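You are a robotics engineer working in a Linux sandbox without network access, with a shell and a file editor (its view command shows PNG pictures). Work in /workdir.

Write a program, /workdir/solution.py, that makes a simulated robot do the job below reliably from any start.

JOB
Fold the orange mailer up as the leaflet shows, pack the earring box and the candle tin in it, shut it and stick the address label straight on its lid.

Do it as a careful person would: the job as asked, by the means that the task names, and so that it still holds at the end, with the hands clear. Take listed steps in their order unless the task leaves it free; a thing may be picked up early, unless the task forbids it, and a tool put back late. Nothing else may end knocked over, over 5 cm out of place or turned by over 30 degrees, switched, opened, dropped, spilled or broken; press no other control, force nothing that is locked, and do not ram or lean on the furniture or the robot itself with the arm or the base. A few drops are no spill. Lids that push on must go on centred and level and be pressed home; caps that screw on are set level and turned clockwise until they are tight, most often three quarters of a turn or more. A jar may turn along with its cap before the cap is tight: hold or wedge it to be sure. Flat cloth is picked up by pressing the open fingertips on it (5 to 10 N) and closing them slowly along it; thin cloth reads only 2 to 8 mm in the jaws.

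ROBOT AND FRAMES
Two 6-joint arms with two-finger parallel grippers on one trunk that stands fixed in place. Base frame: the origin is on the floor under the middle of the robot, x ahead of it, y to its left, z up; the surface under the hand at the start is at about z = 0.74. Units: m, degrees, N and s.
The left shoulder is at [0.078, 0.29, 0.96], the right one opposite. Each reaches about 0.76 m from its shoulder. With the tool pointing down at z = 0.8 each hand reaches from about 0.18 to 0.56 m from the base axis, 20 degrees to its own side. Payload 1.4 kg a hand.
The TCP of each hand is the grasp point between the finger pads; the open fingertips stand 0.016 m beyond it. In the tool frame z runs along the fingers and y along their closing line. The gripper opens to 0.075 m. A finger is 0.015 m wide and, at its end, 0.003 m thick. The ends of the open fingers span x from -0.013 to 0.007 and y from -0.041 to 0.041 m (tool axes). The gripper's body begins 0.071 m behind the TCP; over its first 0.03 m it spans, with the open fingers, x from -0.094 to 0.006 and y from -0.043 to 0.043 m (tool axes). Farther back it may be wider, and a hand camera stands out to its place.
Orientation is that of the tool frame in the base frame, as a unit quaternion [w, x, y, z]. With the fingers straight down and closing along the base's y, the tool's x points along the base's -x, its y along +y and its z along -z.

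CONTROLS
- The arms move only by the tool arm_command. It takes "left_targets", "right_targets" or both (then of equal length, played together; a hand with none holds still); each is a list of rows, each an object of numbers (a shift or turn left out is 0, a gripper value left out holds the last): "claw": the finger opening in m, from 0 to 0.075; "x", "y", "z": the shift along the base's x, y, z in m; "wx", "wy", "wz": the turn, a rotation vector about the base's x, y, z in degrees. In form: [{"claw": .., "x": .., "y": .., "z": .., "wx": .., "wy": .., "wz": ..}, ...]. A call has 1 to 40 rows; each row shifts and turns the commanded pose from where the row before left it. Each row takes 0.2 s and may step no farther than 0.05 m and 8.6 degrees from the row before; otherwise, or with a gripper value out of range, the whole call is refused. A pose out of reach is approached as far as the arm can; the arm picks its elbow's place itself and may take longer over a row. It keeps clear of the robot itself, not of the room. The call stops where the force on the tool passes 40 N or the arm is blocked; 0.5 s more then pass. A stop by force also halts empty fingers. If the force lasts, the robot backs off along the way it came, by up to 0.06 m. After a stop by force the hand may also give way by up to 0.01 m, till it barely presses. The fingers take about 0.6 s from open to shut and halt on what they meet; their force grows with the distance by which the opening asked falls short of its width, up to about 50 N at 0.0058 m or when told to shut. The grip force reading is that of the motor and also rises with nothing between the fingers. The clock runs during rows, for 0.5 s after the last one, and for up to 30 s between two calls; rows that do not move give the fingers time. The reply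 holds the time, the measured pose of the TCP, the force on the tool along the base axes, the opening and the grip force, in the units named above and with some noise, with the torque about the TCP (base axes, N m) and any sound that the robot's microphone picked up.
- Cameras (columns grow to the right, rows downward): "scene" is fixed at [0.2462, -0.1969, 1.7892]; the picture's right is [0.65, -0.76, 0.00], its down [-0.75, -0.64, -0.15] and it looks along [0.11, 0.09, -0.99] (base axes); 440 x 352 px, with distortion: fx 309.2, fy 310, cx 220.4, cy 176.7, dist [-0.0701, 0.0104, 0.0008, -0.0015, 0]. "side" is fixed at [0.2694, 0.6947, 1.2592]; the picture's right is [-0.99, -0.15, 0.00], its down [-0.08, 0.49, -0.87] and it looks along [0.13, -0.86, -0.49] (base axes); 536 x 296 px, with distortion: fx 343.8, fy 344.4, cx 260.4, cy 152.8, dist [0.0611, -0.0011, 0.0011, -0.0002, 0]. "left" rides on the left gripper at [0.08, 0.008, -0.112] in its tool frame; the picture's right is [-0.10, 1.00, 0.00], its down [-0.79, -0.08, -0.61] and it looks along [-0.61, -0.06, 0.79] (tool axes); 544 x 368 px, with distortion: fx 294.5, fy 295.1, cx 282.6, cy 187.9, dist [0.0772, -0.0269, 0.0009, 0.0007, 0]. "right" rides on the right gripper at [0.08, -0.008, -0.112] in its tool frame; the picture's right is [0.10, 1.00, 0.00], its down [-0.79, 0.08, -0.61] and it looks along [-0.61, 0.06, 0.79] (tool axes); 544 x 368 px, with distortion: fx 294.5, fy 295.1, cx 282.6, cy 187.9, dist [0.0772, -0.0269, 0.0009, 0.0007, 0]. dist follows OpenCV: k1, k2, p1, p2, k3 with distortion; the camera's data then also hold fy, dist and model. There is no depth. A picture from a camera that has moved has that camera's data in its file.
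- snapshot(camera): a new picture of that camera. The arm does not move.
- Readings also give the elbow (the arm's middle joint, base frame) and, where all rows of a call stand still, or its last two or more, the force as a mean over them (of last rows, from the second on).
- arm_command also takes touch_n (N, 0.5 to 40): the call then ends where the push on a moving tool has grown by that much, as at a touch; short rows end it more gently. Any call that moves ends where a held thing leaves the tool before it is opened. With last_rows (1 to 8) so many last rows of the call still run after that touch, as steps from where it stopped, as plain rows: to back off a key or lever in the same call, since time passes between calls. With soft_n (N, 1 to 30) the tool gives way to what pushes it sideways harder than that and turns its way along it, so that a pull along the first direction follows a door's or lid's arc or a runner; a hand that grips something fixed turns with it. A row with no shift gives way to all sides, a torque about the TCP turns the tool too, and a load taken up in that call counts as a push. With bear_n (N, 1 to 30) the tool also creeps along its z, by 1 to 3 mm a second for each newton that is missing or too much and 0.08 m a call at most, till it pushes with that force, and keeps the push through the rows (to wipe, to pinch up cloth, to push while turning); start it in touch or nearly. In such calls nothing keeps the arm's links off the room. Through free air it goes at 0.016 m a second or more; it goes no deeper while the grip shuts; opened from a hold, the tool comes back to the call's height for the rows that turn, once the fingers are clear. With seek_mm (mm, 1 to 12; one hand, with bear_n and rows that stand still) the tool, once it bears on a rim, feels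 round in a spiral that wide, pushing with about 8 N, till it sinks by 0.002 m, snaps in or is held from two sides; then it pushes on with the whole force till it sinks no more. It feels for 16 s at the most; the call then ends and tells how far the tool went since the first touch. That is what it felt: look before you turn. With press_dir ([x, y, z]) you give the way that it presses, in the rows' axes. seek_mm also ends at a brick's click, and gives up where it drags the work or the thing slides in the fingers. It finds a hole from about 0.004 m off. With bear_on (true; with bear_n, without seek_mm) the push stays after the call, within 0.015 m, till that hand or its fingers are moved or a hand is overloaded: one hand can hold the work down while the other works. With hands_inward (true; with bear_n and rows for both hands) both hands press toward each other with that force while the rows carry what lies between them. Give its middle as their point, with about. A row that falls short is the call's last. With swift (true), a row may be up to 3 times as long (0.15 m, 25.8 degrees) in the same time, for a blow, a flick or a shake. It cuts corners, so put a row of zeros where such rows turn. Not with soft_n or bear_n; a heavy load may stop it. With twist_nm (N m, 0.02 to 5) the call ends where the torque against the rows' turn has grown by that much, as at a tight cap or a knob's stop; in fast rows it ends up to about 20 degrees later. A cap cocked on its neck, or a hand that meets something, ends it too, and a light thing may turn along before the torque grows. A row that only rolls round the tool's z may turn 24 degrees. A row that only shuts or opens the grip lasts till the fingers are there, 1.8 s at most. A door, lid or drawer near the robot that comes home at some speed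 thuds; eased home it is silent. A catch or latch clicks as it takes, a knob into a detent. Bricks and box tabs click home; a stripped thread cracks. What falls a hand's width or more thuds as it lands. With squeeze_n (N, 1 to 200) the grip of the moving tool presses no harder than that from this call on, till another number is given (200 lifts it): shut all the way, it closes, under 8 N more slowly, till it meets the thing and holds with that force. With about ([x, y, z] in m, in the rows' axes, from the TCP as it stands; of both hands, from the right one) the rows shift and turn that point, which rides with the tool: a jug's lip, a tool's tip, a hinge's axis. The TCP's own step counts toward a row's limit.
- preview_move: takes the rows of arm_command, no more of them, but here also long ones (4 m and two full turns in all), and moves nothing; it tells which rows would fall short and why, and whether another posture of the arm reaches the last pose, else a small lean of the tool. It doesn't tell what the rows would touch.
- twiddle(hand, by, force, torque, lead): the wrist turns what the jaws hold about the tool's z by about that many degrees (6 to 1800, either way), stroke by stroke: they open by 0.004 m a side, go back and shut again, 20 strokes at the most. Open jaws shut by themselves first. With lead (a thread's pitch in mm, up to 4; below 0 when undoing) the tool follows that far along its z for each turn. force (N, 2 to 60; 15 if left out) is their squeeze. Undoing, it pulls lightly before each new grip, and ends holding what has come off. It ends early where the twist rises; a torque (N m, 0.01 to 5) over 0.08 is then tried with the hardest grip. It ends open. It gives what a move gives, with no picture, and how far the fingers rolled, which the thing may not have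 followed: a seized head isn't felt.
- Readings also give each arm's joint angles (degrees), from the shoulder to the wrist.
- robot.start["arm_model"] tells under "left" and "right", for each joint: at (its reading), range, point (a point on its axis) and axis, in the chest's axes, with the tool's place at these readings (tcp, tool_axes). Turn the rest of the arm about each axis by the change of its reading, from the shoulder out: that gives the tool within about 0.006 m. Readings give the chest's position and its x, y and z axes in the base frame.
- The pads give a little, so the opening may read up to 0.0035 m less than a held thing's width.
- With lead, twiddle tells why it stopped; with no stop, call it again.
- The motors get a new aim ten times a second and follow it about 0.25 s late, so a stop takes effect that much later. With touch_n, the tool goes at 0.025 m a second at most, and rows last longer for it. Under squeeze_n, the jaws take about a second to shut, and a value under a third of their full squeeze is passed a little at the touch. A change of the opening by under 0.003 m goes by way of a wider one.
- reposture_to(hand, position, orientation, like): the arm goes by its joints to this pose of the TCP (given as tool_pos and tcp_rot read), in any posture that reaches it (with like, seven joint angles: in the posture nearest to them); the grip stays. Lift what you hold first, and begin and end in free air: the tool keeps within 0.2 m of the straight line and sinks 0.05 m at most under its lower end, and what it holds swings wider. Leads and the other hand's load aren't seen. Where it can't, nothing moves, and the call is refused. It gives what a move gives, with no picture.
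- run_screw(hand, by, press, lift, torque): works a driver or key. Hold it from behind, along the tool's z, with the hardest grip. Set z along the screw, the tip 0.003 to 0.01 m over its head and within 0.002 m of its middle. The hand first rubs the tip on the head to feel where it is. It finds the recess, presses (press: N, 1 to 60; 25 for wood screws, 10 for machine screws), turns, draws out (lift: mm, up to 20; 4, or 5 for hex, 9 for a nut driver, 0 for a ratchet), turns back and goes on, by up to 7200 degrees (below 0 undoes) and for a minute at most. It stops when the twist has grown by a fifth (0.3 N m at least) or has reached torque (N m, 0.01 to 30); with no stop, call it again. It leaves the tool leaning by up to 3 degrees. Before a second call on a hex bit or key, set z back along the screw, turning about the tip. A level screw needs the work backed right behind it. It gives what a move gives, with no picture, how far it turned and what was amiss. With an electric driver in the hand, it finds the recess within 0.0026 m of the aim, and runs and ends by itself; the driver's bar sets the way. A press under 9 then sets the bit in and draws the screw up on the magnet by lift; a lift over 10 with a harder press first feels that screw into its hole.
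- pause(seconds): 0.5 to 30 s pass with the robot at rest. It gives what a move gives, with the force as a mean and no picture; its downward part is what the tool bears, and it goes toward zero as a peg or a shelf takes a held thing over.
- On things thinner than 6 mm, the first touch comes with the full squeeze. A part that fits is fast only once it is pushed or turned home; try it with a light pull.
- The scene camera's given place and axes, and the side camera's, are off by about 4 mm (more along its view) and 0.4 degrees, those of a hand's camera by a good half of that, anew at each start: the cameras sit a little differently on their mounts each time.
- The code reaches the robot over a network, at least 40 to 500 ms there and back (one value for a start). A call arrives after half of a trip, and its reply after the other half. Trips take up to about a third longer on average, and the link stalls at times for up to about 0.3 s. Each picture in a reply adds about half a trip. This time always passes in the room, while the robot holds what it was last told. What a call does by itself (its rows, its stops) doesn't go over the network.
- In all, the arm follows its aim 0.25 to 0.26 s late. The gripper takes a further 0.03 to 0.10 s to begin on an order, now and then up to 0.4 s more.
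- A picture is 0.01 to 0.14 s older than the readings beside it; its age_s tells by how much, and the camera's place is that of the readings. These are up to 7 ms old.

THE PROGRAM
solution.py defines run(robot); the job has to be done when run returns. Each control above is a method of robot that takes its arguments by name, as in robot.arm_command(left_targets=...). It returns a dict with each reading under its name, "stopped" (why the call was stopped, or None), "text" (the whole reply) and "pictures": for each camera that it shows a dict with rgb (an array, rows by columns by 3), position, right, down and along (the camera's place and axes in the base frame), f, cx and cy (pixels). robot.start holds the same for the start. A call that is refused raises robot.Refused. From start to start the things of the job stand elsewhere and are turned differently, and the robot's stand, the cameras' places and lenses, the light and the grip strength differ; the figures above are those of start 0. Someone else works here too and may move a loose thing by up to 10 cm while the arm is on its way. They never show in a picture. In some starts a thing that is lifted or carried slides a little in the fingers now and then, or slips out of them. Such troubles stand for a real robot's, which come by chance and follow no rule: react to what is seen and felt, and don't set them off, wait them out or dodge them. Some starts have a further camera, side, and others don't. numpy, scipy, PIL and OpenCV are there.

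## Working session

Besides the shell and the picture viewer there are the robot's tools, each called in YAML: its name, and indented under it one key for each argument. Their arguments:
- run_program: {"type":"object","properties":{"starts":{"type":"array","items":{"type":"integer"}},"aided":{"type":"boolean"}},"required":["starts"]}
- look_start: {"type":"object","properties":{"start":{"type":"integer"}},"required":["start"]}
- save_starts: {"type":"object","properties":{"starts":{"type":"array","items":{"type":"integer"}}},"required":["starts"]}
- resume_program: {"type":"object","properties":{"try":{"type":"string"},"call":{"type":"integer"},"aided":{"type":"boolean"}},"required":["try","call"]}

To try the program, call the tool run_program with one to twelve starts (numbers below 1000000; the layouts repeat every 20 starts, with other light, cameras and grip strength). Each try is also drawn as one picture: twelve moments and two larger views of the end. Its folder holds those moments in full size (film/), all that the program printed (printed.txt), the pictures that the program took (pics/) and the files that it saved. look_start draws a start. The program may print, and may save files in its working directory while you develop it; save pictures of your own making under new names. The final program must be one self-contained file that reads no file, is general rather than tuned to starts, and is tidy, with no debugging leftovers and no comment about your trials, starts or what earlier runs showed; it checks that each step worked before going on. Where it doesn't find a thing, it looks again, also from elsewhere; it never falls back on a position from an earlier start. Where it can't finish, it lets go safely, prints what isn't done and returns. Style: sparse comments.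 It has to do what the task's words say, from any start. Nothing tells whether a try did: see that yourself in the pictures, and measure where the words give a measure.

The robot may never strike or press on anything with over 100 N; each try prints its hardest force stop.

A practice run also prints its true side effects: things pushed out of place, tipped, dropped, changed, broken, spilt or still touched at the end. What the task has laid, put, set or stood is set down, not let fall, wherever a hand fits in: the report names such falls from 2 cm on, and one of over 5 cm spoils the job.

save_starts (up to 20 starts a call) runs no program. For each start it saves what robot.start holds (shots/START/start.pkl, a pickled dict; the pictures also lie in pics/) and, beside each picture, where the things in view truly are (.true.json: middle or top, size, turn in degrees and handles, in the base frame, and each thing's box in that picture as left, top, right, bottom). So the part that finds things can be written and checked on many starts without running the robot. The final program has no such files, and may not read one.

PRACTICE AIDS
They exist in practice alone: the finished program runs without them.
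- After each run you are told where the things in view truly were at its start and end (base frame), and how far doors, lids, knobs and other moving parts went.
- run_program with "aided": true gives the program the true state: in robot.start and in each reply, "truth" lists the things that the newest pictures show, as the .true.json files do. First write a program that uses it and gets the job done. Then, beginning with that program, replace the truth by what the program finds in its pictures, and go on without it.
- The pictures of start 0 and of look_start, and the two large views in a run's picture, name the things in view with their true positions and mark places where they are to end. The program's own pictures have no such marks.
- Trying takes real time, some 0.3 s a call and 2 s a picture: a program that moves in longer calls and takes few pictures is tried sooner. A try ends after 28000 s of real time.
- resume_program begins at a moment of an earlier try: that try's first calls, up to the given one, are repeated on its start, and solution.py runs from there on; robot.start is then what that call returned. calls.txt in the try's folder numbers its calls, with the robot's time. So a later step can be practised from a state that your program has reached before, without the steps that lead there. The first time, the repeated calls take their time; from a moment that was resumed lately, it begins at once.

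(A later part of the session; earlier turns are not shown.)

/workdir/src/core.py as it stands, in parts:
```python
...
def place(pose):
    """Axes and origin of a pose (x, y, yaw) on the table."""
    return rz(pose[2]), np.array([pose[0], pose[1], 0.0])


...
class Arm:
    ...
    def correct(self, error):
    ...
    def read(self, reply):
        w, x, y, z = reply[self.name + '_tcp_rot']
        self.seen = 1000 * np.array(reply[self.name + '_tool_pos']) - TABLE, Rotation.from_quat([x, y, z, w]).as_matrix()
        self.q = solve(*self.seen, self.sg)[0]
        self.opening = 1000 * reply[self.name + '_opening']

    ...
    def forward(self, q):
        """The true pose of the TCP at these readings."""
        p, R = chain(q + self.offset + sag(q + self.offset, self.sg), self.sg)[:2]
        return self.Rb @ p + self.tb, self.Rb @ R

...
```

```bash
cd /workdir/dev; cat c5.py; python c5.py | cut -c1-260 | tail -50
```

```text
from c1 import *
import glob
TRUE={'front wall':'front','back wall':'back','lid':'lid','tuck flap':'flap',**{a+' '+b:c+d for a,d in(('right','+'),('left','-')) for b,c in(('front ear','front ear'),('back ear','back ear'),('outer wall','outer'),('wall top','top'),('inner wall','inner'),('lid wing','wing'))}}
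def build():
    out=[]
    for r in range(39,53):
        try: log=pickle.load(open(glob.glob('/workdir/runs/%03d_*/log.pkl'%r)[0],'rb'))
        except Exception as e: print(r,e); continue
        known={}; group=[]
        for c,rep,q,op in log+[('end',{},0,0)]:
            if c!='snapshot' and group:
                if 'orange mailer' in known: out.append((r,dict(known),group))
                group=[]
            known.update({t['name']:t for t in rep.get('truth',[])})
            if c=='snapshot': (cam,pic),=rep['pictures'].items(); group.append((cam,pic,q,op))
    pickle.dump(out,open('folded.pkl','wb'))
def true_state(K):
    m=K['orange mailer']; st=flat((m['centre'][0]*1000-2.4,m['centre'][1]*1000-0.7,m['yaw']))
    st.update({v:K['orange mailer '+k]['now'] for k,v in TRUE.items() if 'orange mailer '+k in K}); return st
def ab(n): return ''.join(w[0] for w in n.split())+(n[-1] if n[-1] in '+-' else n[1] if n in('flap',) else '')
if __name__=='__main__':
    if not glob.glob('folded.pkl'): build()
    G=pickle.load(open('folded.pkl','rb')); err,sp,sR,_=pickle.load(open('err.pkl','rb'))[17]; st0=pickle.load(open('/workdir/shots/17/start.pkl','rb'))
    arms={h:Arm(h,st0) for h in HANDS}
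    for h in HANDS: arms[h].correct(err[h])
    ims=[]; rng=np.random.default_rng(0); show=list(map(int,sys.argv[1:]))
    for i,(r,K,group) in enumerate(G):
        if K['orange mailer']['tilt']>3 or (show and i not in show): continue
        T=true_state(K); V=[]
        for cam,pic,q,op in group:
            B=[arms[h].body(q[h],op[h]*1000) for h in HANDS]
            if cam=='scene': V.append(View(pic,sp,sR,B,(0.5,0.03)))
            elif cam!='side': V.append(View(pic,*arms[cam].camera(joints_of(arms[cam],pic),0),B,(0.7,0.12)))
        if not V: continue
        sl=dict(x=6,y=6,yaw=3,**{n:(8 if T[n]>5 else 1) for n in NAMES[1:]}); S={k:T[k]+rng.normal()*sl[k]*.6 for k in sl}; t0=time.time()
        st,ev=fit(V,S,sl,(14,10,6,4,2.5,2))
        print(i,r,''.join(g[0][0] for g in group if g[0]!='side'),sum(ev['found'].values()),sum(ev['sought'].values()),' '.join('%s %.1f(%.1f)'%(k,st[k]-T[k],ev['spread'][k]) for k in('x','y','yaw')),'|',' '.join('%s%.0f:%+.0f(%.0f)'%(ab(k),T[k],st[k]-T[k],ev['spread'][k]) for k in NAMES[1:] if T[k]>5 and ev['spread'][k]<4))
        ims+=[draw(v,st)[::-1,::-1] for v in V]
    if show: tools.montage(ims,2,'/workdir/v/a.png',0.8)
10 41 r 105 124 x -0.4(1.0) y 1.5(0.9) yaw 0.4(0.4) | f90:-1(1) b78:-0(3) o+90:+3(2) fe+90:-5(1)
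11 41 r 116 135 x -0.2(1.1) y 1.2(1.2) yaw 0.5(0.4) | f90:-0(1) b79:-1(1) o+51:+0(1) fe+90:-2(4) be+87:-1(2)
12 43 r 242 370 x 1.9(1.0) y -1.0(1.2) yaw 0.6(0.2) | f89:+3(1) b67:+0(1) o+34:-1(1)
13 43 r 167 285 x 0.7(1.1) y 1.2(1.5) yaw 0.8(0.2) | f89:+3(1) b81:-0(1) o+34:-0(1)
14 43 r 80 100 x -0.4(1.0) y 2.3(0.9) yaw 0.3(0.5) | f90:-1(1) b82:+1(3) o+90:+3(2) be+90:-4(2)
15 43 r 106 121 x 0.8(1.4) y 1.4(1.2) yaw 0.3(0.4) | f90:-1(1) b82:-1(1) o+51:+0(1)
16 44 r 66 82 x 0.1(1.1) y 0.4(1.0) yaw -0.2(0.6) | f90:-2(3) b82:+1(3) o+90:+6(3)
17 44 r 66 92 x -3.5(1.1) y 1.2(0.9) yaw 0.1(0.5) | f90:-4(2) b82:+2(4) o+90:+3(2)
18 45 rl 253 285 x 1.2(0.7) y 0.5(0.8) yaw -0.2(0.2) | f87:-0(0) b82:+0(1) o+90:-0(1)
19 45 l 180 211 x 2.7(1.1) y 1.3(1.0) yaw 0.3(0.2) | f90:-1(1) b82:-0(1) o+90:+1(2)
20 45 l 129 275 x 3.4(1.4) y 0.9(1.6) yaw 0.6(0.3) | b82:+0(1) o+90:+2(3) o-34:-3(1)
21 45 l 225 317 x 3.4(1.0) y 1.5(1.6) yaw 0.5(0.2) | b88:+0(1) o+90:+1(3) o-34:-0(1)
22 45 l 92 112 x 0.6(1.5) y 0.1(1.1) yaw 0.3(0.4) | f91:-1(2) b88:+2(1) o-90:+1(1) fe-90:-5(1)
23 46 s 277 337 x 3.9(1.3) y 1.0(1.5) yaw 0.4(0.4) | f90:-2(2) b84:+1(1) o+90:+1(2) o-90:-4(1) fe-89:-4(3)
24 46 l 171 241 x -1.0(1.0) y -1.6(1.1) yaw 0.2(0.3) | f90:+7(1) b84:+0(1) o+90:+0(2) o-90:-0(2)
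25 46 l 205 243 x 0.1(1.0) y -0.9(1.5) yaw 0.2(0.2) | f90:+3(1) b84:+0(1) o+90:+5(3) o-90:+1(3)
26 46 s 418 466 x 0.7(1.1) y 0.1(1.0) yaw -1.1(0.3) | f90:-0(1) b84:-2(1) o+90:+2(2) o-90:+0(3) fe-89:-3(3) be-89:-6(3)
27 46 r 213 251 x 2.2(1.0) y -0.1(1.0) yaw 0.4(0.2) | f90:-1(1) b84:-0(1) l5:+1(2) o+90:-0(1) o-90:-0(1)
28 46 r 68 121 x 2.6(1.8) y -0.5(1.1) yaw 0.2(0.9) | b86:+7(1) o+90:-0(2) w+26:-7(2) o-90:+1(3)
29 46 l 111 127 x 2.7(1.8) y 1.2(1.2) yaw -0.3(0.3) | f90:-1(1) b88:+0(1) fl79:-2(3) o-90:-0(2)
30 47 s 189 393 x 0.7(2.8) y 1.7(1.4) yaw 0.2(0.6) | f90:+1(3) o+90:-0(2) o-90:-2(1) fe-89:-2(3)
31 47 l 160 206 x -0.7(1.1) y -0.6(1.1) yaw 0.5(0.3) | f90:-0(1) b84:-1(1) o+90:+0(1) o-90:-0(1)
32 47 sl 432 525 x 3.0(0.7) y 0.4(0.8) yaw 0.5(0.3) | f90:-1(1) b84:-0(1) o+90:+2(1) be+89:-6(3) o-90:-3(1) fe-89:-3(3) be-89:-4(3)
33 47 l 194 227 x -1.0(0.9) y -0.6(1.0) yaw 0.4(0.3) | f90:-0(1) b84:-1(1) o+90:+0(1) o-90:+0(1) be-89:-10(1)
34 47 s 258 322 x 3.5(1.3) y 1.2(1.5) yaw 0.5(0.4) | f90:-2(2) b84:+1(1) o+90:-0(2) o-90:-2(1) fe-89:-3(3) be-89:-4(3)
35 47 r 85 109 x -1.3(2.9) y -1.7(1.0) yaw 0.4(0.5) | b84:-1(1) o+90:-0(1) be+89:-9(1) w+61:+1(1)
36 48 s 104 348 x 6.2(2.7) y 1.6(1.6) yaw 0.9(0.9) | o+90:-0(2) o-90:-3(1)
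37 48 r 164 219 x 1.7(1.2) y -0.3(1.2) yaw -0.1(0.3) | f90:+5(1) b85:-4(2) o+90:+2(1) be+89:-10(2)
38 48 r 109 143 x 0.4(2.8) y -1.5(1.0) yaw 0.8(0.4) | b85:-0(2) o+90:-0(1) fe+89:-5(1) w+103:-1(2)
39 48 l 167 217 x 5.2(1.2) y 1.4(1.2) yaw 0.2(0.3) | f90:-3(1) b89:+1(1) fl39:+3(3) o-90:-2(2)
40 48 l 108 166 x 3.6(2.9) y 1.4(1.1) yaw 0.2(0.7) | b88:+1(2) fl39:+0(2) o-90:+0(1) be-89:-8(1) w-103:-0(1)
42 49 l 99 225 x 15.9(1.1) y 4.7(1.2) yaw 2.3(0.4) | f90:-14(1) b88:+12(1)
43 50 l 67 148 x 6.2(4.7) y 2.3(1.5) yaw -0.1(1.2) | b84:+3(2) fl69:-1(2) o-90:-8(2) w-95:-1(2)
44 50 l 127 137 x -3.5(3.2) y -2.7(2.6) yaw -0.4(0.3) | f84:+3(3) b87:-5(3) o+90:-3(3)
46 51 r 39 66 x -4.9(4.7) y -1.6(1.7) yaw 0.1(0.8) | 
47 51 r 9 9 x -0.1(5.9) y -0.7(2.6) yaw -1.9(2.9) | 
48 51 r 9 9 x 2.5(5.9) y -1.8(2.7) yaw 0.0(2.9) | 
49 51 r 0 0 x -1.7(6.0) y -1.5(6.0) yaw -0.3(3.0) | 
50 51 r 0 0 x -3.5(6.0) y -6.8(6.0) yaw -1.2(3.0) | 
51 51 r 0 0 x -1.7(6.0) y 1.0(6.0) yaw -1.0(3.0) | 
52 51 rl 224 257 x 1.5(1.2) y 1.1(1.1) yaw -0.0(0.2) | f84:+0(1) b87:-0(1) fl83:-4(4) o+90:-1(2) o-90:+1(2) be-89:-10(2)
53 52 l 110 135 x 0.5(1.7) y -0.1(1.6) yaw 0.1(0.3) | f84:+1(2) b87:-0(2) o+90:-2(3)
54 52 l 154 213 x 0.7(1.7) y -0.0(1.6) yaw 0.1(0.2) | f84:+1(2) b87:-0(2) l96:-9(2) o+90:-2(3)
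55 52 l 159 196 x 1.4(1.7) y -0.2(1.6) yaw 0.2(0.2) | f84:+0(2) b87:+0(2) l96:-9(1) o+90:-0(3)
56 52 l 91 113 x 1.1(1.9) y -1.4(2.2) yaw -0.1(0.3) | f84:+0(2) b87:+0(2) o+90:-2(3)
57 52 l 95 108 x 2.8(1.1) y 2.0(3.4) yaw -0.5(0.4) | f84:-3(2) b87:+4(1) o+90:+4(4) o-90:+9(4)
58 52 l 93 102 x 1.4(1.2) y 5.6(3.8) yaw -0.7(0.5) | f84:-0(2) b87:+4(1)
59 52 l 101 139 x 4.2(0.9) y -7.3(2.0) yaw -0.6(0.3) | f84:-1(2) b87:+6(2) l96:-10(1) o+90:+7(3)
60 52 l 110 130 x 4.2(1.1) y -7.2(3.6) yaw -0.7(0.4) | f84:+2(2) b87:+4(1) o+90:+11(2)
61 52 l 104 120 x 0.8(3.9) y -1.6(3.6) yaw -0.2(0.3) | b87:+0(4) o+90:+1(3)
```

```bash
cd /workdir/dev; cat > c10.py <<'E'
from c1 import *
import glob
err=pickle.load(open('err.pkl','rb'))[17][0]; st0=pickle.load(open('/workdir/shots/17/start.pkl','rb')); arms={h:Arm(h,st0) for h in HANDS}
for h in HANDS: arms[h].correct(err[h])
for run,fr in (('051',(388-2.4,-325-.7,-88)),('052',(389-2.4,7-.7,-79))):
    R,t=place(fr)
    for c,rep,q,op in pickle.load(open(glob.glob('/workdir/runs/%s_*/log.pkl'%run)[0],'rb')):
        if 'right_tool_pos' in rep:
            o=''
            for h in HANDS[::-1]:
                a=arms[h]; a.read(rep); Rt=R.T@a.forward(a.q)[1]; o+=' %s %s z-axis %s op %.1f'%(h[0],(a.tip()-t)@R,Rt[:,2],a.opening)
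            print(run,o)
        else:
            l=[x for x in rep.get('truth',[]) if x['name']=='address label']
            if l: print('      label',(np.array(l[0]['centre'])*1000-TABLE-[2.4,.7,0]-t)@R,l[0]['yaw'],l[0]['tilt'])
E
python c10.py | cut -c1-170; python - <<'E'
import pickle
print([( [round(v*1000) for v in d['left_tool_pos']],[round(v*1000) for v in d['right_tool_pos']]) for d in (pickle.load(open(f'/workdir/shots/{s}/start.pkl','rb')) for s in range(20))])
E
```

```text
      label [ 0.  0. 75.] -88.0 0
051  r [-156.74  -44.37  130.83] z-axis [-0.01  0.01 -1.  ] op 2.4 l [-455.64  -26.13  170.89] z-axis [ 0.26  0.23 -0.94] op 2.1
051  r [ -0.12 -17.06 153.36] z-axis [-0.    0.01 -1.  ] op 19.6 l [-455.54  -26.23  170.79] z-axis [ 0.26  0.23 -0.94] op 2.1
      label [ 0.  0. 75.] -88.0 0
051  r [ -0.74 -58.85 112.78] z-axis [-0.01  0.68 -0.73] op 19.6 l [-455.85  -26.22  170.69] z-axis [ 0.26  0.23 -0.94] op 2.1
051  r [ -0.91 -43.27  76.72] z-axis [-0.01  0.67 -0.74] op 19.6 l [-455.85  -26.32  170.69] z-axis [ 0.26  0.23 -0.94] op 2.1
051  r [ -4.83 -43.79  78.67] z-axis [-0.03  0.68 -0.74] op 19.6 l [-455.94  -26.34  170.67] z-axis [ 0.27  0.22 -0.94] op 2.1
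051  r [  0.09 -46.47  72.84] z-axis [-0.02  0.66 -0.75] op 19.6 l [-456.38  -26.81  170.27] z-axis [ 0.26  0.22 -0.94] op 2.1
051  r [ -3.99 -44.26  79.31] z-axis [-0.02  0.68 -0.74] op 19.6 l [-456.48  -26.8   170.17] z-axis [ 0.26  0.22 -0.94] op 2.1
      label [ 0.  0. 75.] -88.0 0
051  r [ -5.43 -22.24  73.27] z-axis [-0.03  0.67 -0.74] op 19.6 l [-456.59  -26.8   170.17] z-axis [ 0.26  0.22 -0.94] op 2.1
051  r [ -4.79 -21.02  75.98] z-axis [-0.03  0.67 -0.74] op 19.7 l [-456.59  -26.9   170.17] z-axis [ 0.26  0.22 -0.94] op 2.1
051  r [ -4.56 -21.61  72.6 ] z-axis [-0.03  0.67 -0.74] op 19.6 l [-456.59  -26.9   170.17] z-axis [ 0.26  0.22 -0.94] op 2.1
051  r [ -2.83 -20.95  77.27] z-axis [-0.01  0.68 -0.74] op 19.6 l [-456.69  -26.9   170.17] z-axis [ 0.26  0.22 -0.94] op 2.1
      label [ 0.  0. 78.] -88.0 0
051  r [ -1.7  -13.98  87.13] z-axis [-0.01  0.71 -0.71] op 0.0 l [-456.8   -27.09  170.17] z-axis [ 0.26  0.22 -0.94] op 2.1
      label [ 0.35  9.99 86.  ] -87.0 8
051  r [ -1.38 -34.17  88.85] z-axis [-0.01  0.7  -0.72] op 0.0 l [-456.9   -27.09  170.17] z-axis [ 0.26  0.22 -0.94] op 2.1
      label [  1.65 -10.06  87.  ] -88.0 12
051  r [ -0.09 -60.16 108.22] z-axis [-0.01  0.7  -0.72] op 0.0 l [-456.9   -27.19  170.17] z-axis [ 0.26  0.22 -0.94] op 2.1
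      label [  2.64 -39.12  97.  ] -88.0 33
051  r [  0.86 -66.29 157.03] z-axis [-0.    0.7  -0.72] op 0.0 l [-456.9   -27.09  170.27] z-axis [ 0.26  0.22 -0.94] op 2.1
      label [  3.22 -51.14 137.  ] -88.0 49
      label [  3.22 -51.14 137.  ] -88.0 49
      label [  3.22 -51.14 138.  ] -88.0 49
052  r [ 316.06 -129.49  157.24] z-axis [ 0.1   0.69 -0.72] op 0.0 l [-78.67  24.92 109.53] z-axis [ 0.6  -0.1  -0.79] op 1.9
052  r [ 13.9   -3.38 114.57] z-axis [ 0.    0.66 -0.75] op 0.0 l [-78.49  26.04 110.06] z-axis [ 0.61 -0.1  -0.79] op 1.9
052  r [ 11.29  -2.48 116.21] z-axis [-0.    0.67 -0.74] op 0.0 l [-78.47  26.14 110.06] z-axis [ 0.61 -0.1  -0.79] op 1.9
      label [14.83 13.42 97.  ] -79.0 51
052  r [ 10.91  -3.15 104.41] z-axis [-0.    0.67 -0.75] op 0.0 l [-78.45  26.24 110.16] z-axis [ 0.61 -0.1  -0.79] op 1.9
      label [14.23 15.57 88.  ] -79.0 45
052  r [ 12.63 -14.85  85.95] z-axis [-0.    0.67 -0.75] op 0.0 l [-78.41  26.43 110.16] z-axis [ 0.61 -0.1  -0.79] op 1.9
      label [16.03  9.11 78.  ] -79.0 26
052  r [ 12.48 -19.73  67.08] z-axis [-0.    0.67 -0.74] op 0.0 l [-78.39  26.53 110.15] z-axis [ 0.61 -0.1  -0.79] op 1.9
      label [16.44  5.97 68.  ] -79.0 2
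052  r [ 12.68 -19.76  66.89] z-axis [-0.    0.67 -0.74] op 0.0 l [ 1.72 26.21 63.63] z-axis [ 0.6  -0.1  -0.79] op 1.9
      label [16.44  5.97 67.  ] -79.0 3
052  r [ 13.66 -20.98  64.89] z-axis [-0.    0.67 -0.74] op 12.2 l [ 2.13 26.   63.68] z-axis [ 0.6  -0.1  -0.79] op 1.9
      label [16.85  2.84 64.  ] -79.0 3
052  r [ 12.2  -38.72  64.17] z-axis [-0.01  0.67 -0.75] op 12.2 l [ 2.13 26.01 63.68] z-axis [ 0.6  -0.1  -0.79] op 1.9
      label [16.66  1.86 59.  ] -79.0 3
052  r [ 51.25 -77.53 119.72] z-axis [-0.01  0.67 -0.74] op 12.2 l [ 2.25 26.09 63.68] z-axis [ 0.6  -0.1  -0.79] op 1.9
      label [17.64  1.66 59.  ] -79.0 3
052  r [ 52.15 -77.73 119.32] z-axis [-0.01  0.67 -0.74] op 12.2 l [-40.62  11.35 100.33] z-axis [ 0.61 -0.1  -0.79] op 1.8
      label [17.64  1.66 59.  ] -79.0 3
[([303, 145, 982], [357, -167, 955]), ([380, 262, 956], [324, -88, 955]), ([370, 286, 955], [272, -10, 956]), ([257, 91, 993], [338, -202, 955]), ([256, 89, 1011], [310, -121, 985]), ([305, 134, 955], [308, -130, 1003]), ([233, 494, 978], [261, -76, 1014]), ([329, 521, 956], [260, -88, 1004]), ([269, 454, 954], [306, -129, 956]), ([292, 414, 953], [313, -241, 955]), ([306, 135, 1003], [262, -76, 1015]), ([277, 281, 976], [271, -23, 956]), ([361, 168, 957], [300, -143, 1011]), ([330, 219, 955], [268, -60, 955]), ([327, 221, 954], [271, -30, 956]), ([311, 242, 1027], [274, -10, 955]), ([298, 254, 995], [270, -35, 956]), ([334, 213, 990], [267, -62, 955]), ([251, 479, 955], [262, -76, 995]), ([294, 262, 955], [267, -59, 955])]
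```

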